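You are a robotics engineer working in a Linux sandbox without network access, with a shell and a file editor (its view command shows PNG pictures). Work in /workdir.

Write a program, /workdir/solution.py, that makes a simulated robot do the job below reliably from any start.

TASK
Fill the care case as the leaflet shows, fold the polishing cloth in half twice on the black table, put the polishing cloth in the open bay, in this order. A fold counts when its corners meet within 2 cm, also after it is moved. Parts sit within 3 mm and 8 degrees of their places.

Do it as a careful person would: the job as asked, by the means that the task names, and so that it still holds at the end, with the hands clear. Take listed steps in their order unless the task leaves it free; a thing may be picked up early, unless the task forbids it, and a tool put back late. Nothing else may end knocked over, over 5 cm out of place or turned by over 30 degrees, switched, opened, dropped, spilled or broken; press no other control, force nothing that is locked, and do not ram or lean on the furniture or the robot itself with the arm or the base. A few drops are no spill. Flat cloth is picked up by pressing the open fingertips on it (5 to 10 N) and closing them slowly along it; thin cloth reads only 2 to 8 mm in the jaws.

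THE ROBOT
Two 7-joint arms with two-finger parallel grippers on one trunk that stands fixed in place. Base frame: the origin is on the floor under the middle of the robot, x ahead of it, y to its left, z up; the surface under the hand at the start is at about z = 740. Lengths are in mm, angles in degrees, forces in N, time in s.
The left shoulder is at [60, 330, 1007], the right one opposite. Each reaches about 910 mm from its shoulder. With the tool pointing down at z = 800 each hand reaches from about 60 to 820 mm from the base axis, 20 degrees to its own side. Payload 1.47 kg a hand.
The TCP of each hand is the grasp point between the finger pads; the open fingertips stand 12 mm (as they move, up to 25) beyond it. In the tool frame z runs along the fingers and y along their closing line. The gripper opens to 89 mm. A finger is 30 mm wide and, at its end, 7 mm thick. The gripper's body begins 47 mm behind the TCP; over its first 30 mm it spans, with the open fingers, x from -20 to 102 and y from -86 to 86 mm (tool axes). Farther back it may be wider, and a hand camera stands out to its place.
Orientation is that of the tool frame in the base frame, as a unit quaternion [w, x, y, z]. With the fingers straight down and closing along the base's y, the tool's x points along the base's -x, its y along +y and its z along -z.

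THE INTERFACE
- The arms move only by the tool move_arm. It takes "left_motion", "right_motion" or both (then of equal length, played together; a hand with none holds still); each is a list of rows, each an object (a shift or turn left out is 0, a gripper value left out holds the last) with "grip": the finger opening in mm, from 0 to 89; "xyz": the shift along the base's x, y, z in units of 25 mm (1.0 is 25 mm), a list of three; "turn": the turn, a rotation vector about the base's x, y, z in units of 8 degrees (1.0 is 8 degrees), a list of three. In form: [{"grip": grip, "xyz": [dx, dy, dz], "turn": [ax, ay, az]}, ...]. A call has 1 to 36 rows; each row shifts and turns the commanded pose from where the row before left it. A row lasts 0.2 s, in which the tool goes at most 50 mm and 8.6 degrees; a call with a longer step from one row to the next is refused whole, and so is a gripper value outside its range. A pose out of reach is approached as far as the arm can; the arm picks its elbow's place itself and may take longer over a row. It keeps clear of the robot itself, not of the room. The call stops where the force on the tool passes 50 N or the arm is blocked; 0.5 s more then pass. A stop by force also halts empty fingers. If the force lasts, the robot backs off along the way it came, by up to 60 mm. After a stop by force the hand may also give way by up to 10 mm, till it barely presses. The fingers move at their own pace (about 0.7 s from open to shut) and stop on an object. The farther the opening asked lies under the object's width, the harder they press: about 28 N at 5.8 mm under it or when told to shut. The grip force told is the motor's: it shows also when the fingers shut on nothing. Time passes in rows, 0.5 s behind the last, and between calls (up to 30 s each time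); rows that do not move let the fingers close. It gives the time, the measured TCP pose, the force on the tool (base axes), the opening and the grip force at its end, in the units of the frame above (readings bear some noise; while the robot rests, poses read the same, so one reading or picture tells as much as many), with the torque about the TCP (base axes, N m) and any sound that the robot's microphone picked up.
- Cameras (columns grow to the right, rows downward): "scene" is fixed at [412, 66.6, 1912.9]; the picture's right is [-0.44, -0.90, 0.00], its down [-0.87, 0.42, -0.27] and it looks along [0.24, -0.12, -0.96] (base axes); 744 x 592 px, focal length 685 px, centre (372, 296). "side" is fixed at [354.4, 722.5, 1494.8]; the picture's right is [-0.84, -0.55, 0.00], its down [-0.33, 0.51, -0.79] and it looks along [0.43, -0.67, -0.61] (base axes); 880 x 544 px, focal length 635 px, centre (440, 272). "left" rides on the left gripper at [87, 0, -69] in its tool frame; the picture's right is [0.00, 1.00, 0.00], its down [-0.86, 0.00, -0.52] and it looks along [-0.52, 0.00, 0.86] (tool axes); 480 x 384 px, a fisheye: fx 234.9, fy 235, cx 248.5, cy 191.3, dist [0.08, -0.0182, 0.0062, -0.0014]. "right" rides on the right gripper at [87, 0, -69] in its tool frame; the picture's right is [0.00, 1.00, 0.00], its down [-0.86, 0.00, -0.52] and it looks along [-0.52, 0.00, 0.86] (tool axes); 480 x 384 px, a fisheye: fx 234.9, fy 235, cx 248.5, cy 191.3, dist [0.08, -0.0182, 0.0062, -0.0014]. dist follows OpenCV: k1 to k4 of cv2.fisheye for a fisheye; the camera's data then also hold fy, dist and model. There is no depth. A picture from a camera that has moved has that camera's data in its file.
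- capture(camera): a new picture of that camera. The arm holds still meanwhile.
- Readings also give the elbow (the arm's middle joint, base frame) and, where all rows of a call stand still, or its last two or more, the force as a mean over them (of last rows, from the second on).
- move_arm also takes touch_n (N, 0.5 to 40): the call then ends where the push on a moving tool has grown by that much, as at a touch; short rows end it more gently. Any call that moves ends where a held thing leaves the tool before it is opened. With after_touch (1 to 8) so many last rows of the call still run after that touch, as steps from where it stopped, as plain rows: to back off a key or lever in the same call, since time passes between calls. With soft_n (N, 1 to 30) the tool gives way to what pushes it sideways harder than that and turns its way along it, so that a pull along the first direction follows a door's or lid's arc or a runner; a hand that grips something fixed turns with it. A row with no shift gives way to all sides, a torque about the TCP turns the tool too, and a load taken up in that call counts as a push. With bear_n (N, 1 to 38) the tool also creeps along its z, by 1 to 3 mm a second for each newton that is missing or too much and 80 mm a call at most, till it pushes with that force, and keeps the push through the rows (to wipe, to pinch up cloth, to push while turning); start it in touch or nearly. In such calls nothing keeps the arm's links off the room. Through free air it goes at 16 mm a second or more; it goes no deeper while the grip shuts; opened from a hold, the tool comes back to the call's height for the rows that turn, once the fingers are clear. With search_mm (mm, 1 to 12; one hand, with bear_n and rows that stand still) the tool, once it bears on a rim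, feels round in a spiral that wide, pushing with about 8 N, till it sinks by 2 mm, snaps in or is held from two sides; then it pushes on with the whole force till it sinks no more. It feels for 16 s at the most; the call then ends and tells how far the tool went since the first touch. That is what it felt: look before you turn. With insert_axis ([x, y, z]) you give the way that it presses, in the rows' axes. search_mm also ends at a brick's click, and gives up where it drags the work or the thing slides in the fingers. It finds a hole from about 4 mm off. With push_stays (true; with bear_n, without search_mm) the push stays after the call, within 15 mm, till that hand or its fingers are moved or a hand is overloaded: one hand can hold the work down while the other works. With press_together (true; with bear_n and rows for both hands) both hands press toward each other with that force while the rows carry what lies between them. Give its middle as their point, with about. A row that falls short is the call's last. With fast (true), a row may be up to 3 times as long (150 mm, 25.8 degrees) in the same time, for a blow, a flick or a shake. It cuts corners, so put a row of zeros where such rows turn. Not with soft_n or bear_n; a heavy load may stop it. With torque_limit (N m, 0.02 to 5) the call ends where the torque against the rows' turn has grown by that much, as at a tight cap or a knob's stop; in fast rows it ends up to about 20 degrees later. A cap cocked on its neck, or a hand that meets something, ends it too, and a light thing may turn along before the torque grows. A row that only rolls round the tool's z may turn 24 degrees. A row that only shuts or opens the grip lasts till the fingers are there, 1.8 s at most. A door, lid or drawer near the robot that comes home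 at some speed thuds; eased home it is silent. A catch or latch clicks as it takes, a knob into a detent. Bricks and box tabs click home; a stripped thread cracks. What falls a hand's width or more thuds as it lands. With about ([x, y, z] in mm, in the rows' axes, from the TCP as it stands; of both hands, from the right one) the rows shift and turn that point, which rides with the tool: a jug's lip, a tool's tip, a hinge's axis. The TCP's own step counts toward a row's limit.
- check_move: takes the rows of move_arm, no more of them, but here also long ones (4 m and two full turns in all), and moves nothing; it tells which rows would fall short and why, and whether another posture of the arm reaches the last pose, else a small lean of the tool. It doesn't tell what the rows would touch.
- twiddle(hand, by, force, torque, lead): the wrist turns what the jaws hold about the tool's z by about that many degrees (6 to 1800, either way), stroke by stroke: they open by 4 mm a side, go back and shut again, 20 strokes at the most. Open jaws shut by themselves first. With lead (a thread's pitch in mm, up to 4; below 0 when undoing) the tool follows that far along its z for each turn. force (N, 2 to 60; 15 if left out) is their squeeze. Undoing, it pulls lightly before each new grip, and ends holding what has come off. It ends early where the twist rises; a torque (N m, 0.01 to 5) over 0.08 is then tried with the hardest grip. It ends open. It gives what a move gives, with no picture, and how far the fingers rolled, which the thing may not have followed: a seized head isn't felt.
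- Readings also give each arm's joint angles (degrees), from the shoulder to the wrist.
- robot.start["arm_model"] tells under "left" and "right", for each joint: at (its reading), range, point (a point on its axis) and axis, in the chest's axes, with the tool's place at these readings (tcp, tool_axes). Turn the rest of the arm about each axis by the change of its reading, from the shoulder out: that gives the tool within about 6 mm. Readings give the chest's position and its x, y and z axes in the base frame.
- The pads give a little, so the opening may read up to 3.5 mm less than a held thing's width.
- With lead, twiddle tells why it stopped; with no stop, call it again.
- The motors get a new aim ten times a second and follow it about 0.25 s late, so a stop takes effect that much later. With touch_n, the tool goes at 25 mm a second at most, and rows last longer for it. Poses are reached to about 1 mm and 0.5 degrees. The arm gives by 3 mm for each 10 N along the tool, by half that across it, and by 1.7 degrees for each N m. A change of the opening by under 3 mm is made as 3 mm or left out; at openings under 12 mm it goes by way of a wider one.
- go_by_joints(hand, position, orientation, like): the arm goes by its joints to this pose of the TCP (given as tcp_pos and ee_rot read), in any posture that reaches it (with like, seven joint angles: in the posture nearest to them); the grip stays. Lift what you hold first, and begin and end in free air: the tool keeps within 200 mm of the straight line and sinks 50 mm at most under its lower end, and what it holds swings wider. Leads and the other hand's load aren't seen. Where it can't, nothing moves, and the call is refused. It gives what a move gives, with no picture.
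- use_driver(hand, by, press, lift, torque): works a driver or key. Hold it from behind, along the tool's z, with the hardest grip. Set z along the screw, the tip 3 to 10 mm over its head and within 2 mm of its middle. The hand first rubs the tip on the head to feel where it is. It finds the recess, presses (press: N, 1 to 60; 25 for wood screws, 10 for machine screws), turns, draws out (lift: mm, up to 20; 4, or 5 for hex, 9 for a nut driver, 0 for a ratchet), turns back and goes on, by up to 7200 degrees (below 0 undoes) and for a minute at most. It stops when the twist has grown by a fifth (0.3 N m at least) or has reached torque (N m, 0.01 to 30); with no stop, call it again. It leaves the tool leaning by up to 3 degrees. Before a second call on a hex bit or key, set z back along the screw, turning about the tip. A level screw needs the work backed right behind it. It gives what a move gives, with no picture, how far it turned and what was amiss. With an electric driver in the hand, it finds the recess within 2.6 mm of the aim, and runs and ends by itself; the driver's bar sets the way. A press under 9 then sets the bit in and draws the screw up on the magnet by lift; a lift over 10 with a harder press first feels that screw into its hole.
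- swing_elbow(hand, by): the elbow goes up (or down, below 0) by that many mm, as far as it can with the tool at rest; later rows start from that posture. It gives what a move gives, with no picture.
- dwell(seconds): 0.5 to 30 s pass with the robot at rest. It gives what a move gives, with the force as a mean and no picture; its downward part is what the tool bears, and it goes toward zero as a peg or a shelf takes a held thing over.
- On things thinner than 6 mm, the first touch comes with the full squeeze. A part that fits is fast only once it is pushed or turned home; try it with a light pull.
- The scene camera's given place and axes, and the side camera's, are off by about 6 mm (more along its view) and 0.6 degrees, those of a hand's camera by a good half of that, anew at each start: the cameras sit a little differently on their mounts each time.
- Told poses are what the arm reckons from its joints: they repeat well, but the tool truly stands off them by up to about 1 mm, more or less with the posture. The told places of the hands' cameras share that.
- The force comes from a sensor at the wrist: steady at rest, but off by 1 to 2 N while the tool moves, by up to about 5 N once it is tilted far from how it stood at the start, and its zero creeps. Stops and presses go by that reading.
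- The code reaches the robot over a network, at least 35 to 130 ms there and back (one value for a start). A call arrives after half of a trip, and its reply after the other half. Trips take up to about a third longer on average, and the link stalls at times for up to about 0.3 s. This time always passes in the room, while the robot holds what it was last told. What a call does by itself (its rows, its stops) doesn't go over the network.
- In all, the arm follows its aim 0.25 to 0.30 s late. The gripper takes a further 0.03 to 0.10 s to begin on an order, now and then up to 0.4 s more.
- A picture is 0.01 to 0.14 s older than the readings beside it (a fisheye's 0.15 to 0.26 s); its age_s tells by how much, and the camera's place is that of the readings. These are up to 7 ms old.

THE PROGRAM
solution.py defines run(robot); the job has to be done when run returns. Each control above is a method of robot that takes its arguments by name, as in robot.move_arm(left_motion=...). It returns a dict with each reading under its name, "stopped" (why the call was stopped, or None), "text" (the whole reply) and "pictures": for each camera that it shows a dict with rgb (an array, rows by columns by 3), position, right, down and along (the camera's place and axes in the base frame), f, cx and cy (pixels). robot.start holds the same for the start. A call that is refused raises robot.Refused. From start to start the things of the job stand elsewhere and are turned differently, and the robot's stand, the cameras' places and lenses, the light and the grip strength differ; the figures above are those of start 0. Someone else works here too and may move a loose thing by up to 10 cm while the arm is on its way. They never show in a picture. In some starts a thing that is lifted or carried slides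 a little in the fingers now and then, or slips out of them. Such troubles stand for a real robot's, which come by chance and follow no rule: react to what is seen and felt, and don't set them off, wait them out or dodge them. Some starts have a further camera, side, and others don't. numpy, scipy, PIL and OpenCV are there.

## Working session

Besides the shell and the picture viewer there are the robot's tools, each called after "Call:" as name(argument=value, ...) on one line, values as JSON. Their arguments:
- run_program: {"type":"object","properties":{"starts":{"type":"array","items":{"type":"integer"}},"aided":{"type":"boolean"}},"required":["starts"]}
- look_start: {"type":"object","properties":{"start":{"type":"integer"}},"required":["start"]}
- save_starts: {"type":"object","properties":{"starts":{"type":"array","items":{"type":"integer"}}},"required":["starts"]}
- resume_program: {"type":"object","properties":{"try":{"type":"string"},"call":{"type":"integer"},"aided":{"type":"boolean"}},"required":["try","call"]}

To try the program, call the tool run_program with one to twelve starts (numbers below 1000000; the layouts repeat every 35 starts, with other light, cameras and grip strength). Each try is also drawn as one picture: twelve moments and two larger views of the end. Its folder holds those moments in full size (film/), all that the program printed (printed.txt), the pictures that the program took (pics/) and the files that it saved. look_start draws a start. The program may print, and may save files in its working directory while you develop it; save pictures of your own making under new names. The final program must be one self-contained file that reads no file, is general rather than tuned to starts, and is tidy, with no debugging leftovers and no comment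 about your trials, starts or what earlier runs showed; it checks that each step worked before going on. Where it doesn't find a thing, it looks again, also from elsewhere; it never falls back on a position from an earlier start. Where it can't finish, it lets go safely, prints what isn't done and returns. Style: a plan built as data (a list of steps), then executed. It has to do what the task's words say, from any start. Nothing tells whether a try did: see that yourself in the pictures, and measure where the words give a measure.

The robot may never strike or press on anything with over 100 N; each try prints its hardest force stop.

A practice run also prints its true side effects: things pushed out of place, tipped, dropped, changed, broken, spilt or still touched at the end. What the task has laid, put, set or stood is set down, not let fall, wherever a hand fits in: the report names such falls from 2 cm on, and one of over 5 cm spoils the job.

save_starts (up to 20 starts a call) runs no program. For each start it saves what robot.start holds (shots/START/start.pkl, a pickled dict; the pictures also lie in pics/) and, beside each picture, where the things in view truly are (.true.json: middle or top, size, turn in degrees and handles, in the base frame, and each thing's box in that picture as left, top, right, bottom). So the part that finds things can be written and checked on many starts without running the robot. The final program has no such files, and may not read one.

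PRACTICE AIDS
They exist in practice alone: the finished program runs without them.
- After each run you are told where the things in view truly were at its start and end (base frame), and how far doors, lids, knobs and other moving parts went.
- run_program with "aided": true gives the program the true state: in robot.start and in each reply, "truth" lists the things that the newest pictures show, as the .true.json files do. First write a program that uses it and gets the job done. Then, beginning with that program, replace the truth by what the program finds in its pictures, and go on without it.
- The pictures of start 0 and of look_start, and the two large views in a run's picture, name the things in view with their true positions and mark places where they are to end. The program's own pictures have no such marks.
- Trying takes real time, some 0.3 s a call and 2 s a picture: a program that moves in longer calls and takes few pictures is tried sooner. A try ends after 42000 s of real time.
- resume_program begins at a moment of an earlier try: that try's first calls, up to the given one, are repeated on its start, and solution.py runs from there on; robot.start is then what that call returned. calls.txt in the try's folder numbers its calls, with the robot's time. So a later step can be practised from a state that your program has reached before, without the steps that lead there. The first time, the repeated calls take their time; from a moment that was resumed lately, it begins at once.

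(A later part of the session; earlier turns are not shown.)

```bash
cd /workdir; ls; cat b.sh; wc -l src/*
```

```text
__pycache__
b.sh
build.sh
exp
pics
runs
shots
solution.py
src
start0
tools
view
#!/bin/bash
cd /workdir; ./build.sh src/a_base.py src/b_body.py src/c_sight.py src/c_sight2.py src/d_bench.py src/e_parts.py src/f_cloth.py src/g_plan.py "$@"
   195 src/a_base.py
   257 src/b_body.py
   401 src/c_sight.py
   370 src/c_sight2.py
   135 src/d_bench.py
   507 src/e_parts.py
   649 src/f_cloth.py
    70 src/g_plan.py
  2584 total
```

```bash
cd /workdir; cat exp/e14.py; cat tools/dry.py
```

```text
# logging only; works without aid
import time, os, pickle, traceback
LOG=open('log.txt','w'); T0=time.time()
def log(*a): _print(*a,file=LOG,flush=True)
_print=print
def print(*a): log('SAYS',*a); _print(*a)
def r0(a,n=0): return np.round(np.asarray(a,float),n).astype(int if n==0 else float).tolist()
_Body=Body
class Body(_Body):
    k=0; truth=[]
    def send(s,rows,**kw):
        st=super().send(rows,**kw); n=s.now
        extra=[l for l in n['text'].split('\n') if not l.startswith(('left_','right_','time','chest')) and 'allow a turn' not in l]
        who=[f.name for f in traceback.extract_stack()[:-1] if f.name not in('move','set_grip','_play','<genexpr>','g','press','rub','carry_both')][-1]
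        log(f"  [{n['time']:.1f} r{time.time()-T0:.0f}] {who}",*[f"{h[0]} {r0(n[h+'_tcp_pos'],1)} y{s.measured(h).yaw:.0f} l{norm(s.measured(h).lean):.0f} F{n[h+'_force']} g{n[h+'_finger_gap']} J{r0(n[h+'_joint angles'])}".replace(', ',',') for h in rows],' '.join(extra)[:170])
        return st
    def look(s,camera,tag=''):
        r=s.robot.capture(camera=camera); s.k+=1
        p=r['pictures'][camera]
        tag=tag or [f.name for f in traceback.extract_stack()[:-1] if f.name not in('look_from','g')][-1]
        os.makedirs('obs',exist_ok=True)
        try:
            pickle.dump(dict(pic={k:v for k,v in p.items() if k!='rgb'},file=sorted(f for f in os.listdir('pics') if f.endswith(camera+'.png'))[-1],cam=camera,tag=tag,truth=r.get('truth',[]),now={k:v for k,v in s.now.items() if k not in('pictures','truth','text','arm_model')},mount=s.mount.get(camera),room=globals().get('CC') and CC.bench.room and dict(near=CC.bench.room.near,case=(CC.bench.room.case.xy,CC.bench.room.case.yaw))),open(f'obs/{s.k:03d}.pkl','wb'))
        except Exception as e: log('  LOGERR',repr(e))
        log(f'  pic {s.k} {camera} {tag}')
        v=View(p)
        return v.remounted(s.mount[camera]) if camera in HANDS else v
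def W(cls,name,after):
    f=getattr(cls,name)
    def g(s,*a,**k):
        r=f(s,*a,**k)
        try: after(s,r,*a)
        except Exception as e: log('  LOGERR',name,repr(e))
        return r
    g.__name__=name; setattr(cls,name,g)
def hs(g): return g and [f"{h[0]}:{r0(x.pose.tip()[:2])} c{x.cost}{'+' if x.way>0 else '-'} l{norm(x.pose.lean):.0f}" for h,x in g.holds.items()]+list(g.aside)
def pl(p): return f'{r0(p.pos,1)} tilt {p.tilt:.0f}'
W(Cloth,'choose_grasp',lambda s,r:log('CHOSE',hs(r)))
W(Cloth,'pinch',lambda s,r,p,*a:log('  PINCH',r0(a,1),[s.body.gap(h) for h in p]))
W(Cloth,'hang',lambda s,r,t:log('HANG',round(r),[s.body.gap(h) for h in HANDS]))
W(Cloth,'smooth',lambda s,r:log('SMOOTHED patience',s.patience))
W(Cloth,'fetch',lambda s,r:log('FETCH'))
W(Cloth,'rub',lambda s,r,g,st,f:f==3.0 and log('PULL',[r0(p.tip()[:2]-s.middle) for p in st[0][1].values()]))
W(Cloth,'clamp_lean',lambda s,r,g:log('LEAN',r,list(g)))
W(Cloth,'clamp',lambda s,r,c,e:log('CLAMP',r,{h:(r0(v),s.body.gap(h)) for h,v in c[r[0]].items()}))
W(Cloth,'far_end',lambda s,r,*a:log('FAR',r0(r,1),r0(s.body.aim['right'].tip())))
W(Cloth,'landings',lambda s,r,*a:log('LANDINGS',[(a,r0(bearing(b)-s.bay.yaw),r0(c[-1].yaw),r0(c[-1].lean)) for a,b,c in r]))
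W(Cloth,'slide_to_edge',lambda s,r,*a:log('SLID',a))
W(Cloth,'survey',lambda s,r:log('SEEN',s.layers,r0(sides_of(r.tips)),'whole',r0(sides_of(r.whole_tips)),'D',round(r.shear),round(r.cover,2),'pic',s.body.k,f"t{s.body.now['time']:.0f} r{time.time()-T0:.0f}"))
W(Cloth,'halve',lambda s,r:log('OPEN SIDE',s.open_side))
W(Bench,'find_case',lambda s,r:log('CASE',r0(s.room.case.xy,1),r0(s.room.case.yaw,1),'near',round(s.room.near,1)))
W(Kit,'measure',lambda s,r,h,p,*a:log('MEASURE',p.name,h,r,p in s.places and pl(s.places[p])))
W(Kit,'take',lambda s,r,t:log('TOOK',t.grip.part.name,t.hand,t.grip.pitch,t.into_case,s.body.gap(t.hand)))
W(Kit,'sink',lambda s,r,*a:log('SINK',round(r,1)))
W(Kit,'press_on',lambda s,r,spot,pose:log('PRESS',round(r,1),'lean',r0(norm(pose.lean))))
W(Kit,'shove',lambda s,r,h,p:log('SHOVE',h,p.name))
_attempt=attempt
def attempt(action,name,*rem):
    fn=getattr(getattr(action,'func',action),'__name__','')
    def a():
        try: return action()
        except Trouble: raise
        except Exception: log('BUG',traceback.format_exc()); raise
    r=_attempt(a,name,*rem)
    if fn in('advance','halve','quarter','stow','centre_in_bay','take_stock'): log('DID',name,f't{BB.now["time"]:.0f} r{time.time()-T0:.0f}')
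    if fn in('overhangs',) and r: log('OVERHANGS',r0(CC.corners-[CC.bench.room.near,CC.lane]),'near',round(CC.bench.room.near,1))
    return r
_cinit=Cloth.__init__
def cinit(s,bench):
    global CC,BB
    _cinit(s,bench); CC=s; BB=bench.body
Cloth.__init__=cinit
# dry run of a built solution.py (with exp/lib.py exp/e13.py) on the mock, cloth steps only
from mock import *
import types, tempfile, itertools
for n in map(int,sys.argv[1:]):
    d=tempfile.mkdtemp()+f'/x_start{n}'; os.makedirs(d+'/pics'); os.chdir(d)
    for c in ('scene','left','right','side'): open(f'pics/0_{c}.png','w')
    S=types.ModuleType('S'); sys.modules['S']=S; exec(compile(open('/workdir/solution.py').read(),'src/sol','exec'),S.__dict__)
    def rect(c,h,yaw): return S.Frame(A(c,float),yaw).to_room(A([[-1,1],[1,1],[1,-1],[-1,-1]])*h)
    M,W0=bench(S,n); M.start['truth']=list(M.T.values())
    def fc(s):
        s.room=W0.room; s.things=W0.things; M.bench=s; s.seated=list(S.PARTS); s.note_case(s.room.case)
    S.Bench.find_case=fc; S.Bench.check_case=lambda s:None; S.Kit.take_stock=lambda s:s.places.update(a=1)
    c=A(M.T['polishing cloth']['own_corners'])[:,:2]; m=A(M.T['polishing cloth']['centre'][:2])
    M.poly=A([c[2],c[2]+[-60,60],m+[30,130],m+[-40,130],c[3]+[55,55],c[3],c[3]+[70,-70],c[2]+[-60,-60]])
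    def shape(poly,cs): M.poly=poly; M.T['polishing cloth']['own_corners']=S.at(cs,742).tolist(); M.T['polishing cloth']['centre']=[*poly.mean(0),742]
    def after(name,f):
        g=getattr(S.Cloth,name)
        def h(s,*a):
            r=g(s,*a); f(s,*a); return r
        h.__name__=name; setattr(S.Cloth,name,h)
    def flat(s,*a): p=rect(s.middle,S.CLOTH/2,2); shape(p,p)
    def halve(s): p=rect(s.middle,S.CLOTH/[4,2]-1.5,2); shape(p,p[[1,1,2,2]])
    def slide(s,layers):
        q=layers==4; p=rect(s.expected,S.CLOTH[::-1]/[4 if q else 2,4]-1.5,0 if s.expected[0]<W0.room.near+(80 if q else 150) else 3); shape(p,p[[1,1,1,1]] if q else p[[1,1,0,0]])
    def clamp(s,*a):
        if s.sheet.cover>.4: p=M.poly-[np.clip(M.poly[1,0]-600,6,99)+8,0]; shape(p,p[[1,1,0,0]])
    def quarter(s): p=rect(s.expected,S.CLOTH[::-1]/4-1.5,2); shape(p,p[[1,1,1,1]])
    def bay(s,*a): p=rect(s.bay.xy+[int(os.environ.get('OFF',0)),0],S.CLOTH/4,s.bay.yaw); shape(p,p[[1,1,1,1]])
    def centre(s,*a): p=rect(s.bay.xy,S.CLOTH/4,s.bay.yaw); shape(p,p[[1,1,1,1]])
    def fetch(s): p=rect(s.middle,A([100,100]),20); shape(p,p)
    for k,f in dict(lay=flat,halve=halve,slide_to_edge=slide,clamp=clamp,quarter=quarter,stow=bay,fetch=fetch,centre_in_bay=centre).items(): after(k,f)
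    S.run(M)
    L=[l for l in open('log.txt') if not l.startswith(('  [','  pic'))]
    if os.environ.get('TAIL'): print(''.join(L)[-int(os.environ['TAIL']):])
    print(n,list(dict.fromkeys(l.strip()[:90] for l in L if l.startswith(('SAYS','BUG','ERROR','MIDDLE','LANDINGS'))))[:6],{f'{a}@{b}':v for (a,b),v in M.warn.items() if b not in('profile','away')},flush=True)
```

```bash
cd /workdir; cat src/f_cloth.py
```

```text
# ---------------------------------------------------------------- the cloth

CLOTH_Z = TABLE_Z + 1.0
CORNER_GAP, CORNER_FORCE, CORNER_DEPTH, CORNER_MARGIN = 44.0, 7.0, 38.0, 17.0
RIDGE_GAP, RIDGE_FORCE, RIDGE_LEAN = 44.0, 10.0, 22.0
HANG_Z = 1050.0
FINGER_END = 7.0
ONE_LAYER = 3.3
PATIENCE = 2
VIEW_DISTANCE = {1: 470.0, 2: 420.0, 4: 300.0}
OVERHANG, CLAMP_SPACING = 22.0, 120.0
CLAMP_LEANS = [(ahead, aside) for ahead in range(32, 7, -3) for aside in (0, 7, 12)]
FAIR_LEAN, GOOD_LEAN = 20, 29
FLAP_FALL, LAY_HEIGHT, ARC_POWER, LAY_LEAN = 12.5, 14.0, 1.5, 20


@dataclass(frozen=True)
class Hold:
    """A way to pinch a corner, the hand's bearing once the cloth hangs, and the way (along x) in which it is laid."""
    pose: Pose
    yaw: float
    way: float
    cost: float


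@dataclass(frozen=True)
class Grasp:
    """Holds for both hands. Where they are in each other's way, one pinches first and then leans aside."""
    holds: dict
    spacing: float
    aside: dict


def jaw_pose(lower_tip, yaw, lean, gap):
    """The pose of a hand that leans away from the robot and has its lower fingertip at a place."""
    closing = np.array([np.cos(np.radians(lean[0])), 0.0, np.sin(np.radians(lean[0]))])
    return Pose.by_tip(lower_tip + closing * gap / 2, yaw, lean, gap).raised(FINGER_END * closing[2] + lean[1] / 8.0)


class Cloth:
    """Spreads, folds and stows the cloth."""

    def __init__(self, bench):
        self.bench, self.body = bench, bench.body
        self.seen = None
        self.expected, self.layers = None, 1
        self.doubtful = []
        self.patience, self.least_slack, self.pull_way = 0, np.inf, 1
        self.best_cover, self.idle_rounds, self.eared_rounds = 0.0, 0, 0
        self.lengths = None
        self.open_side, self.corners_near = 1.0, False
        self.slides, self.stranded = 0, False

    @cached_property
    def middle(self):
        """The middle of a free patch of table, left of the case, on which both hands can work the cloth."""
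        room = self.bench.room
        first = np.array([room.near + 180.0, max(self.bench.things["case"][:, 1].max() + 235.0, 20.0)])
        places = first + np.array(list(itertools.product(range(0, 80, 10), range(0, 320, 10))))
        patch = Grid([10.0, 0.0], np.array([190.0, 215.0]), 10.0).xy.reshape(-1, 2)
        intrusion = np.maximum(-room.off_leaflet(at(places[:, None] + patch, TABLE_Z)).min(1), 0.0)
        return places[np.argmin(6.0 * intrusion + 0.3 * np.abs(places - [440.0, 0.0]).sum(1))]

    @cached_property
    def lane(self):
        """The y of the strip of table on which the halved cloth is worked: as nearly between the arms as the case allows."""
        rim = self.bench.things["case"]
        return float(np.max(rim[rim[:, 0] < self.bench.room.near + 320.0, 1] + 90.0, initial=0.0))

    @property
    def bay(self):
        case = self.bench.room.case
        return Frame(case.to_room([0.0, BAY_Y]), case.yaw)

    # -- looking

    def expect(self, xy, layers=1):
        """The cloth has been handled; the next look at it goes to this place, if one is known."""
        self.seen, self.expected, self.layers = None, xy, layers

    @property
    def sheet(self):
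        self.seen = self.seen or self.survey()
        return self.seen

    def survey(self):
        """Look at the whole cloth with the right hand's camera."""
        body, room = self.body, self.bench.room
        for farther in (0.0, 40.0, 80.0, 120.0):
            if self.expected is None:
                outline, _ = find_cloth(self.bench.overlook(), room, cell=2.0)
                self.expected = self.middle if outline is None else box_around(outline)[0].xy
            floor = FLOOR_Z if room.case.outside(self.expected, CASE_HALF) < 0.0 else TABLE_Z
            level = floor + max(3.0, 1.6 * self.layers)
            body.park(["left"])
            view = body.look_from("right", body.viewpoint("right", at(self.expected, level), VIEW_DISTANCE[self.layers] + farther))
            outline, whole = find_cloth(view, room, level)
            if whole:
                return Sheet(view, outline)
            self.expect(None if outline is None else box_around(outline)[0].xy)
        raise Trouble("the cloth is not wholly in view")

    @property
    def corners(self):
        """The folded cloth's corners. An end that droops over the table's edge looks short, and is reckoned from the other."""
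        corners = self.sheet.vertices.copy()
        sides = corners[[0, 3]] - corners[1:3]
        seen = np.linalg.norm(sides, axis=1)
        if self.lengths is None or corners[:, 0].min() > self.bench.room.near - 5.0:
            self.lengths = seen
        corners[[0, 3]] = corners[1:3] + sides * np.maximum(self.lengths / seen, 1.0)[:, None]
        return corners

    def lies_flat(self):
        """While smoothing still helps, less slack is put up with; a dog-ear only once it has outlasted many rounds."""
        if self.sheet.has_dog_ear and self.eared_rounds < 12:
            return False
        if self.patience:
            return np.abs(self.sheet.lacks).max() < 7.0 and abs(self.sheet.shear) < 6.0
        return misfit(self.sheet.whole_tips, [CLOTH, CLOTH[::-1]]) < 9.5

    def lies_folded(self, sizes, play):
        """A fold that was found good is judged less strictly while the cloth has only been slid since.

        One that lies where it can't be slid is of no use.
        """
        if self.stranded:
            return False
        play += 8.0 * bool(self.slides)
        droops = self.lengths is not None and self.sheet.tips[:, 0].min() < self.bench.room.near - 10.0
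        return misfit(self.corners if droops else self.sheet.tips, sizes + [size[::-1] for size in sizes]) < play

    def lies_halved(self):
        return self.lies_folded([size / [2, 1] + [-2.0, 3.0] for size in (CLOTH, CLOTH[::-1])], 14.0)

    def lies_quartered(self):
        return self.lies_folded([CLOTH / 2 - 2.0], 18.0)

    def owed_turn(self, layers):
        """The turn that brings an end of the halved cloth, or the four corners of the folded one, toward the robot."""
        if layers == 2:
            return self.open_side * 90.0 * (self.sheet.sides[1] > self.sheet.sides[0])
        return 0.0 if self.corners_near else 180.0

    def overhangs(self, layers):
        """Whether the cloth lies in the lane, with its near end standing evenly over the table's edge.

        A cloth that many slides have not set right is judged less and less strictly.
        """
        room = self.bench.room
        if self.owed_turn(layers) or not (self.lies_halved() if layers == 2 else self.lies_quartered()):
            return False
        room.near = find_near_edge(self.sheet.view, room, self.lane)
        lacks = OVERHANG - (room.near - self.corners[[0, 3], 0])
        misses = np.abs([lacks.mean() / 5.0, np.ptp(lacks) / 8.0, (self.corners[:, 1].mean() - self.lane) / 12.0])
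        return misses.max() < 1.0 + 0.2 * max(self.slides - 4, 0)

    def lies_in_bay(self):
        return self.sheet.cover < 0.34 and self.bay.outside(self.sheet.centre, BAY_HALF / 2) < 0.0

    def clears_walls(self):
        return self.lies_in_bay() and self.bay.outside(self.sheet.outline, BAY_HALF).max() < 4.0

    # -- handling

    def rub(self, gap, stages, force):
        """Bear on the cloth while the hands go through stages, each an opening and the poses at its end."""
        poses, grips = {h: [self.body.aim[h]] for h in stages[0][1]}, [gap]
        for end_gap, ends in stages:
            begins, begin_gap = {h: p[-1] for h, p in poses.items()}, grips[-1]
            count = max(abs(end_gap - begin_gap) / 7.7, *(max(norm(p.pos[:2] - begins[h].pos[:2]) / 10.0,
                                                              abs(p.yaw - begins[h].yaw) / 5.0) for h, p in ends.items()))
            for share in np.linspace(0.0, 1.0, int(np.clip(np.ceil(count), 2, 28 // len(stages))) + 1)[1:]:
                grips.append(begin_gap + share * (end_gap - begin_gap))
                for hand, end in ends.items():
                    poses[hand].append(begins[hand].toward(end.at_height(begins[hand].pos[2]), share))
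        self.body.press({h: [p.raised(tip_length(g)) for p, g in zip(way + way[-1:] * 2, grips + grips[-1:] * 2)]
                         for h, way in poses.items()}, grips + grips[-1:] * 2, force)

    def pinch(self, poses, gap, force):
        """Press the open fingertips on the cloth, close them along it and lift a little."""
        body = self.body
        self.bench.approach(poses, gap, self.travel_height(poses))
        self.rub(gap, [(0.0, poses)], force)
        body.move({h: Pose.by_tip(p.tip(gap), p.yaw, p.lean).raised(20.0) for h, p in poses.items()}, speed=60.0, rest=2)
        if not all(self.holds(h) for h in poses):
            raise Trouble("the fingers closed without the cloth")

    def travel_height(self, poses):
        from_afar = any(norm(self.body.aim[h].pos[:2] - p.pos[:2]) > 100.0 for h, p in poses.items())
        return CLEAR_Z if from_afar else TABLE_Z + 60.0

    def holds(self, hand):
        return 0.7 < self.body.gap(hand) < 22.0

    def carry(self, ways, speed, **options):
        """Take the fingertips along ways, each a list of places with the hand's bearing there."""
        return self.body.move({h: [self.body.reaching(h, tip, yaw) for tip, yaw in way] for h, way in ways.items()},
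                              speed=speed, **options)

    def carry_both(self, stations, y, yaws, speed, leans=None, **options):
        """Take both hands side by side through stations, each an x, a height and a spacing."""
        stations = stations[:1] + [station for a, b in itertools.pairwise(stations) for station in np.linspace(a, b, 4)[1:]]
        return self.body.move({h: [self.body.reaching(h, [x, y + SIDE[h] * spacing / 2, z], yaws[h],
                                                      lean=leans[h] if leans else np.zeros(2))
                                   for x, z, spacing in stations] for h in HANDS}, speed=speed, **options)

    def let_go(self):
        """Lay down what is held of the cloth on the free patch, and lift the hands off it."""
        body = self.body
        self.expect(None)
        tips = {h: body.aim[h].tip() for h in HANDS if self.holds(h)}
        try:
            if any(tip[2] > TABLE_Z + 45.0 or not self.bench.room.free(tip, 10.0) for tip in tips.values()):
                here, there = np.mean(list(tips.values()), 0)[:2], self.middle + [60.0, 0.0]
                way = [(here, 1010.0), (there - [130.0, 0.0], 1010.0), (there, TABLE_Z + 20.0)]
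                self.corners_near = False
                self.carry({h: [(at(tip[:2] + xy - here, z), body.aim[h].yaw) for xy, z in way] for h, tip in tips.items()}, 160.0)
        finally:
            if tips:
                body.set_grip(list(tips), [45.0])
        body.rise(HANDS, CLEAR_Z)

    # -- spreading it

    def open_out(self):
        """One round toward a flat cloth: smooth it if little is amiss, else hang it by two places and lay it anew."""
        cover = self.sheet.cover
        self.lengths, self.slides, self.stranded = None, 0, False
        self.eared_rounds += cover > 0.9 and self.sheet.has_dog_ear
        if self.patience and cover > 0.7:
            self.smooth()
            return
        self.patience = 0
        self.best_cover, self.idle_rounds = (cover, 0) if cover > self.best_cover + 0.02 else (self.best_cover, self.idle_rounds + 1)
        stuck = self.idle_rounds >= 3 and cover < 0.7
        grasp = None if stuck or self.bench.room.case.outside(self.sheet.centre, CASE_HALF) < 0.0 else self.choose_grasp()
        if grasp is None:
            self.best_cover = 0.0
            self.fetch()
            return
        poses = {h: hold.pose for h, hold in grasp.holds.items()}
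        self.doubtful += [(pose.tip()[:2], 0.5) for pose in poses.values()]
        for hand, aside in grasp.aside.items():
            self.body.park([OTHER[hand]])
            self.pinch({hand: poses.pop(hand)}, CORNER_GAP, CORNER_FORCE)
            self.body.move({hand: aside})
        self.pinch(poses, CORNER_GAP, CORNER_FORCE)
        self.lay(grasp.holds, self.hang(grasp))

    def fetch(self):
        """Pinch the cloth with one hand, wherever it lies, and lay it on the free patch."""
        room, sheet = self.bench.room, self.sheet
        in_case = room.case.outside(sheet.centre, CASE_HALF) < 0.0
        spots = at(np.linspace(sheet.centre, self.bay.xy, 4), FLOOR_Z + 1.0) if in_case else at(
            sheet.ring[::40] + [45.0 * unit(sheet.centre - xy) for xy in sheet.ring[::40]], CLOTH_Z)
        hand = "right" if in_case or sheet.centre[1] < 150.0 else "left"
        yaws = [(0, self.bay.yaw + turn) for turn in range(0, 360, 90)]
        pose = next((p for spot in spots if room.inside(spot) > 35.0
                     for p in self.bench.stances(hand, spot, yaws, CORNER_GAP)), None)
        if pose is None:
            raise Trouble("the cloth is out of reach")
        self.body.park([OTHER[hand]])
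        self.pinch({hand: pose}, CORNER_GAP, CORNER_FORCE)
        way = heading(-SIDE[hand] * 90.0)
        stations = [(pose.tip(), 1080.0), (self.middle - 110.0 * way - [30.0, 0.0], 1080.0),
                    (self.middle + 70.0 * way - [30.0, 0.0], TABLE_Z + 25.0)]
        self.carry({hand: [(at(xy, z), pose.yaw) for xy, z in stations]}, 200.0)
        self.set_down([hand], way)

    def corner_holds(self, hand, corner, way):
        """The ways to pinch a corner of a cloth that is to be laid this way, the best first.

        A ridge along the hem between the hands lets the cloth hang widest and is easily spread again.
        """
        hem, side = (heading(bearing(-corner.out) + SIDE[hand] * way * turn) for turn in (45.0, -45.0))
        turn = wrap(-SIDE[hand] * 90.0 - bearing(hem))
        out = self.body.outward(hand, self.middle + [0.0, SIDE[hand] * 130.0])
        for cost, closing, inset in ((0.0, side, CORNER_DEPTH * side + CORNER_MARGIN * hem),
                                     (0.5, hem, CORNER_DEPTH * hem + CORNER_MARGIN * side), (0.6, corner.out, -46.0 * corner.out)):
            yaws = sorted((wrap(bearing(closing) + turn + quarter) for quarter in (90.0, -90.0)), key=lambda yaw: -SIDE[hand] * yaw)
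            for yaw in yaws:
                pose = next(self.bench.stances(hand, at(corner.xy + inset, CLOTH_Z), [(0, yaw - turn)], CORNER_GAP, 21), None)
                if pose and abs(pose.yaw + turn - out) < ROLL_RANGE:
                    yield Hold(pose, pose.yaw + turn, way, cost)

    def worth(self, corner):
        """A corner that was just held may be bunched, and one that felt thick is none of the cloth's own."""
        return (corner.score + 0.1) * min((trust for xy, trust in self.doubtful if norm(corner.xy - xy) < 65.0), default=1.0)

    def kinship(self, first, second, way):
        """How likely two corners share a hem that runs clockwise (way 1) or counterclockwise from the first."""
< truncated lines 295-415 >
...           pulled = {h: body.reaching(h, goal, SIDE[h] * yaw).raised(-25.0) for h, goal in zip(HANDS, goals)}
                if (self.bench.room.inside(sheet.tips[ends] + shifts).min() > 6.0
                        and min(self.bench.clearance(pose, 0.0) for pose in pulled.values()) > 3.0):
                    self.bench.approach({h: pulled[h].shifted(-at(shift, 0.0)) for h, shift in zip(HANDS, shifts)}, 0.0)
                    self.rub(0.0, [(0.0, pulled)], 3.0)
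                    body.rise(HANDS, TABLE_Z + 60.0)
                    self.expect(sheet.tips.mean(0))
                    if self.sheet.slack < self.least_slack - 3.0:
                        self.patience = PATIENCE
                    return

    # -- folding it

    def halve(self):
        """Pinch the cloth's cross line at both ends, lift it so that the halves hang together, and lay it down.

        Shear sets the upper half off a little along the fold. The cloth will be turned so that the lower half, which
        goes round the outside of the second fold, is the longer one at the end that is carried over.
        """
        body = self.body
        tips = self.sheet.whole_tips
        depth = (sides_of(tips) + self.sheet.lacks)[0]
        middles = tips[:2].mean(0) - tips[2:].mean(0)
        square = across(self.sheet.vertices[1:3].mean(0) - self.sheet.vertices[[0, 3]].mean(0))
        line, spacing = 0.3 * unit(middles) + 0.7 * unit(square), norm(middles) - 32.0
        options = [self.bench.stances(h, at(tips.mean(0) + SIDE[h] * unit(line) * spacing / 2, CLOTH_Z),
                                      [(0, bearing(line)), (0, bearing(-line))], RIDGE_GAP) for h in HANDS]
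        pairs = sorted(itertools.product(*(itertools.islice(o, 20) for o in options)),
                       key=lambda pair: sum(norm(p.lean) ** 2 for p in pair))
        poses = next((dict(zip(HANDS, p)) for p in pairs if body.apart(dict(zip(HANDS, p)), RIDGE_GAP)), None)
        if poses is None:
            raise Trouble("the hands do not fit at the cloth's cross line")
        self.patience, self.least_slack, self.best_cover = PATIENCE, np.inf, 0.0
        self.open_side = 1.0 if 0.6 * self.sheet.shear > 0.15 * (depth - CLOTH.mean()) else -1.0
        self.pinch(poses, RIDGE_GAP, RIDGE_FORCE)
        x, y = self.middle
        leg, end = depth / 2 - 15.0, x - 70.0
        yaws = {h: poses[h].yaw + 90.0 - bearing(line) for h in HANDS}
        leans = {h: poses[h].lean + [RIDGE_LEAN, 0.0] for h in HANDS}

        def follow(stations, **options):
            self.carry_both([(end + s, TABLE_Z + z, spacing) for s, z in stations], y, yaws, 120.0, leans, **options)

        body.move({h: body.lifted(h, body.aim[h], leg + 5.0) for h in HANDS}, speed=120.0)
        follow([(215.0, leg + 25.0)], rest=2)
        follow([(200.0, leg + 2.0), (155.0, leg - 12.0), (110.0, leg - 42.0), (60.0, leg - 85.0), (15.0, 14.0), (0.0, 12.0)])
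        body.set_grip(HANDS, [26.0])
        follow([(-18.0, 20.0), (-48.0, 22.0), (-55.0, 80.0)])
        self.expect(np.array([end + 45.0, y]), 2)
        self.doubtful = []

    def slide(self, here, there, offsets, level):
        """Slide the folded cloth from one frame to another under the open fingertips, both equally low all the way."""
        body = self.body
        for lean, hand, offset in itertools.product(sorted(range(-18, 19, 6), key=abs), ("right", "left"), offsets):
            turns = 360.0 * round((body.outward(hand, here.xy) - offset - (here.yaw + there.yaw) / 2) / 360.0)
            start, end = (Pose.by_tip(at(frame.xy, level), frame.yaw + offset + turns, lean * heading(frame.yaw + offset), OPEN)
                          for frame in (here, there))
            if all(body.reaches(hand, pose) and body.spans(hand, pose.raised(25.0)) and self.bench.clearance(pose, OPEN) > 3.0
                   for pose in (start, start.toward(end, 0.5), end)):
                body.park([OTHER[hand]])
                self.bench.approach({hand: start}, OPEN)
                self.rub(OPEN, [(OPEN, {hand: end})], 4.0)
                body.rise([hand], level + 60.0)
                return
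        self.stranded = True
        raise Trouble("the folded cloth is out of reach")

    def slide_to_edge(self, layers):
        """First turn the folded cloth, wholly on the table; then push its end out over the table's edge."""
        near, corners, turn = self.bench.room.near, self.corners, self.owed_turn(layers)
        here = Frame(corners.mean(0), bearing(corners[0] - corners[3]) - 90.0)
        if turn:
            reach = norm(corners[0] - corners[2]) / 2
            y = max(self.lane, self.bench.things["case"][:, 1].max() + reach + 8.0)
            there = Frame(np.array([near + reach + 5.0, y]), turn + 5.0 * np.sign(turn))
        else:
            there = Frame(np.array([near - OVERHANG + norm(corners[[0, 3]].mean(0) - here.xy), self.lane]), 0.0)
        lengthwise = (0.0, 180.0) if turn else (90.0, -90.0)
        self.slide(here, there, lengthwise if layers == 2 else (-45.0, 45.0, -135.0, 135.0), CLOTH_Z + layers)
        self.expect(there.xy, layers)
        self.lengths, self.corners_near, self.slides = None if turn else self.lengths, layers == 4, self.slides + 1

    def clamp_paths(self, grips, lean):
        """The poses and openings with which hands, each at a y and with a bearing, get at the overhanging end.

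        The lower finger goes down before the end and comes up under it; then the upper one closes on it.
        """
        near = self.bench.room.near
        depth = min(32.0, OPEN * np.sin(np.radians(lean[0])) - 7.0)
        back = max(OVERHANG - depth * np.tan(np.radians(lean[0])), 5.0)
        stages = [*((-OVERHANG - 10.0, z, OPEN) for z in (6.0, -depth / 2, -depth)), (-back - 8.0, -depth, OPEN),
                  *np.linspace([-back, -depth, OPEN], [-5.0, 0.0, 57.0], 5),
                  *((-2.0, 0.0, gap) for gap in np.linspace(50.0, 15.0, 6)), (-3.0, 2.0, 7.0), (-4.0, 4.0, 0.0), (-4.0, 4.0, 0.0)]
        return ({h: [Pose.by_tip([near + 30.0, y, CLEAR_Z], yaw, [12.0, 0.0])]
                 + [jaw_pose(np.array([near + x, y, TABLE_Z + z]), yaw, lean, gap) for x, z, gap in stages]
                 for h, (y, yaw) in grips.items()}, [gap for _, _, gap in stages])

    def clamp_lean(self, grips):
        """How far the hands can lean ahead at the table's edge, close as it is to the robot; zero if not far enough.

        A lean to the left as well takes the left wrist away from its shoulder.
        """
        return next((lean for lean in CLAMP_LEANS if self.body.could(
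            {h: [path[k] for k in (0, 1, 3, 5, -1)] for h, path in self.clamp_paths(grips, lean)[0].items()})), (0, 0))

    def clamp(self, choices, enough):
        """Clamp the overhanging end by its faces with the first choice of grips that can lean enough; return it and its lean."""
        body = self.body
        body.rise(HANDS, CLEAR_Z)
        body.park(list(filter(body.is_wound, HANDS)))
        lean, choice = max(((self.clamp_lean(grips), k) for k, grips in enumerate(choices)), key=lambda pair: min(pair[0][0], enough))
        if not any(lean):
            raise Trouble("the table's edge is too close to the robot's stand")
        paths, gaps = self.clamp_paths(choices[choice], lean)
        body.move({h: path[0] for h, path in paths.items()}, grip=OPEN)
        body.move({h: path[1] for h, path in paths.items()}, speed=160.0)
        body.work({h: path[1:10] for h, path in paths.items()}, gaps[:9])
        body.work({h: path[10:] for h, path in paths.items()}, gaps[9:])
        if not all(self.holds(h) for h in paths):
            body.work({h: path[:0:-1] for h, path in paths.items()}, gaps[::-1])
            raise Trouble("the fingers closed without the cloth")
        self.lengths, self.slides = None, 0
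        return choice, lean[0]

    def unclamp(self, hands, way):
        """Open a little and draw the fingers out from under the cloth's end, which falls flat that way."""
        body = self.body
        body.set_grip(hands, [26.0])
        body.move({h: [body.aim[h].shifted(at(along * way, up)) for along, up in ((20.0, 10.0), (24.0, 48.0))] for h in hands}, speed=80.0)
        body.rise(hands, CLEAR_Z)

    def quarter(self):
        """Clamp the halved cloth's near end, with both hands where they fit, and carry it over onto the far end."""
        body, corners = self.body, self.corners
        y, width = corners[[0, 3], 1].mean(), corners[0, 1] - corners[3, 1]
        length, flaps = (corners[1:3, 0] - corners[[0, 3], 0]).mean(), self.bench.room.near - corners[[0, 3], 0]
        choices = [{h: (y + SIDE[h] * CLAMP_SPACING / 2, SIDE[h] * 90.0) for h in HANDS}, {"right": (y + 45.0 * self.open_side, 90.0)}]
        self.corners_near = False
        choice, lean = self.clamp(choices, FAIR_LEAN)
        grips = choices[choice]

        def poses(stations, lowest=0.0):
            """Each station is an x, a height, a lean, a shift along y, and by how much the left corner leads.

            The right hand stays above a lowest height where its camera has to pass over the parts.
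            """
            return {h: [Pose.by_tip([x + lead * (place - y) / width, place + aside, TABLE_Z + max(z, lowest * (h == "right"))],
                                    yaw - np.degrees(lead / width), [lean, 0.0]) for x, z, lean, aside, lead in stations]
                    for h, (place, yaw) in grips.items()}

        height = length / 2 - OVERHANG + 8.0
        start = self.bench.room.near - 4.0 - np.clip(corners[1:3, 0].mean() - 600.0 + 0.5 * y, 6.0, height - 44.0)
        backs = [poses([(start, 8.0, lean, 0.0, 0.0)]) for lean in (min(lean, 20.0), 14.0, 8.0)]
        body.move(next(filter(body.could, backs), backs[-1]), speed=60.0, rest=2)
        if not all(self.holds(h) for h in grips):
            raise Trouble("the fingers closed without the cloth")
        top = start + height - 10.0
        body.move(poses([(start + 22.0, 32.0, 14.0, 0.0, 0.0), (top, height, 3.0, 0.0, 0.0)]), speed=100.0, rest=2)
        far = self.far_end(top + 40.0)
        left, right = far[:, 0] - flaps - FLAP_FALL
        goal, aside, lead = (left + right) / 2, far[:, 1].mean() - y, left - right
        lean = next((-lean for lean in range(LAY_LEAN, -20, -2)
                     if all(body.spans(h, way[0]) for h, way in poses([(goal + 24.0, 62.0, -lean, aside, lead)]).items())), 20.0)
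        angles = np.linspace(0.0, np.pi / 2, 9)[1:]
        arc = [(top + on * (goal - top), LAY_HEIGHT + up * (height - LAY_HEIGHT), 3.0 + on * (lean - 3.0), min(3.0 * on, 1.0) * aside, on * lead)
               for on, up in np.abs([np.sin(angles), np.cos(angles)]).T ** (2.0 / ARC_POWER)]
        onward = arc[-3:] + [(goal + 24.0, LAY_HEIGHT + 10.0, lean, aside, lead)]
        lowest = next((z for z in LAY_HEIGHT + np.arange(0.0, 30.0, 4.0) if self.bench.is_clear(poses(onward, z)["right"], 26.0)), 44.0)
        body.move(poses(arc, lowest), speed=80.0)
        self.unclamp(list(grips), heading(0.0))
        self.expect(far.mean(0) - [75.0, 0.0], 4)

    def far_end(self, beyond):
        """The left and right corner of the end that lies on the table, as seen by the right hand that holds the other end."""
        view = self.body.look("right")
        outline, _ = find_cloth(view, self.bench.room, TABLE_Z + 3.0)
        if outline is None or (outline[:, 0] > beyond).sum() < 200:
            raise Trouble("the cloth's far end is not in view")
        return Sheet(view, outline[outline[:, 0] > beyond]).vertices[1:3]

    # -- stowing it

    def landings(self, aside):
        """The best way to draw the cloth over a wall into the bay with the camera to either side, the better one first.

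        Each is the hand's bearing at the table's edge, the way in which it draws, and its poses on that way.
        """
        body, options = self.body, []
        slope = [(-200.0, RIM_Z + 160.0), (-190.0, RIM_Z + 100.0), (-150.0, RIM_Z + 35.0), (-105.0, RIM_Z - 5.0),
                 (-60.0, FLOOR_Z + 14.0), (0.0, FLOOR_Z + 13.0)]
        for turn, side, lean in itertools.product((0.0, 90.0, 180.0), (90.0, -90.0), range(-15, 26, 5)):
            way = heading(self.bay.yaw + turn)
            tip = at(self.bay.xy + 44.0 * way + aside * across(-way), FLOOR_Z + 13.0)
            out = body.outward("right", tip)
            yaw = out + wrap(bearing(-way) + side - out)
            last = body.reaching("right", tip + [0.0, 0.0, 30.0], yaw, lean=-lean * way).raised(-30.0)
            path = [body.lifted("right", last.shifted(at(along * way, 0.0)), z - tip[2]) for along, z in slope]
            if (abs(yaw - out) < ROLL_RANGE and last.lean @ heading(out) < 26.0 and all(body.spans("right", pose) for pose in path)
                    and min(self.bench.clearance(pose, 5.0) for pose in path) > 3.0
                    and min(self.bench.clearance(pose, 26.0) for pose in (last, last.shifted(at(20.0 * way, 10.0)))) > 3.0):
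                options.append((abs(last.lean @ way + 22.0) + abs(last.lean @ across(way)) + abs(yaw - side) / 40.0, side, way, path))
        if not options:
            raise Trouble("the hand does not fit into the bay")
        options.sort(key=lambda option: option[0])
        return [next(option[1:] for option in options if option[1] == side) for side in dict.fromkeys(option[1] for option in options)]

    def stow(self):
        """Clamp the folded cloth by its loose corners, draw it over the case's wall into the bay and leave it there."""
        body, corners = self.body, self.corners
        y = corners[3, 1] + 35.0 if self.open_side > 0.0 else corners[0, 1] - 35.0
        self.bench.check_case()
        landings = self.landings(y - corners[[0, 3], 1].mean())
        side, way, path = landings[self.clamp([{"right": (y, side)} for side, _, _ in landings], GOOD_LEAN)[0]]
        body.move({"right": Pose.by_tip(body.aim["right"].tip() + [90.0, 0.0, 135.0], side, [12.0, 0.0])}, speed=120.0, rest=2)
        if not self.holds("right"):
            raise Trouble("the fingers closed without the cloth")
        lifted = body.aim["right"].raised(RIM_Z + 220.0 - body.aim["right"].tip()[2])
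        above = body.reaching("right", at(self.bay.xy, RIM_Z + 220.0), path[0].yaw)
        body.move({"right": lifted}, speed=160.0)
        if not body.could({"right": [above, *path]}):
            body.unwind("right", lifted)
        body.move({"right": [above, path[0]]}, speed=160.0)
        body.move({"right": path[1:]}, speed=80.0)
        if not self.holds("right"):
            raise Trouble("the cloth left the fingers")
        self.unclamp(["right"], way)
        self.expect(self.bay.xy, 4)

    def centre_in_bay(self):
        """Slide the cloth to the bay's middle, square to its walls."""
        here = self.sheet.frame
        there = Frame(self.bay.xy, here.yaw + wrap(self.bay.yaw - here.yaw, 90.0))
        self.slide(here, there, (-45.0, 45.0, -135.0, 135.0), FLOOR_Z + 8.0)
        self.expect(there.xy, 4)
```

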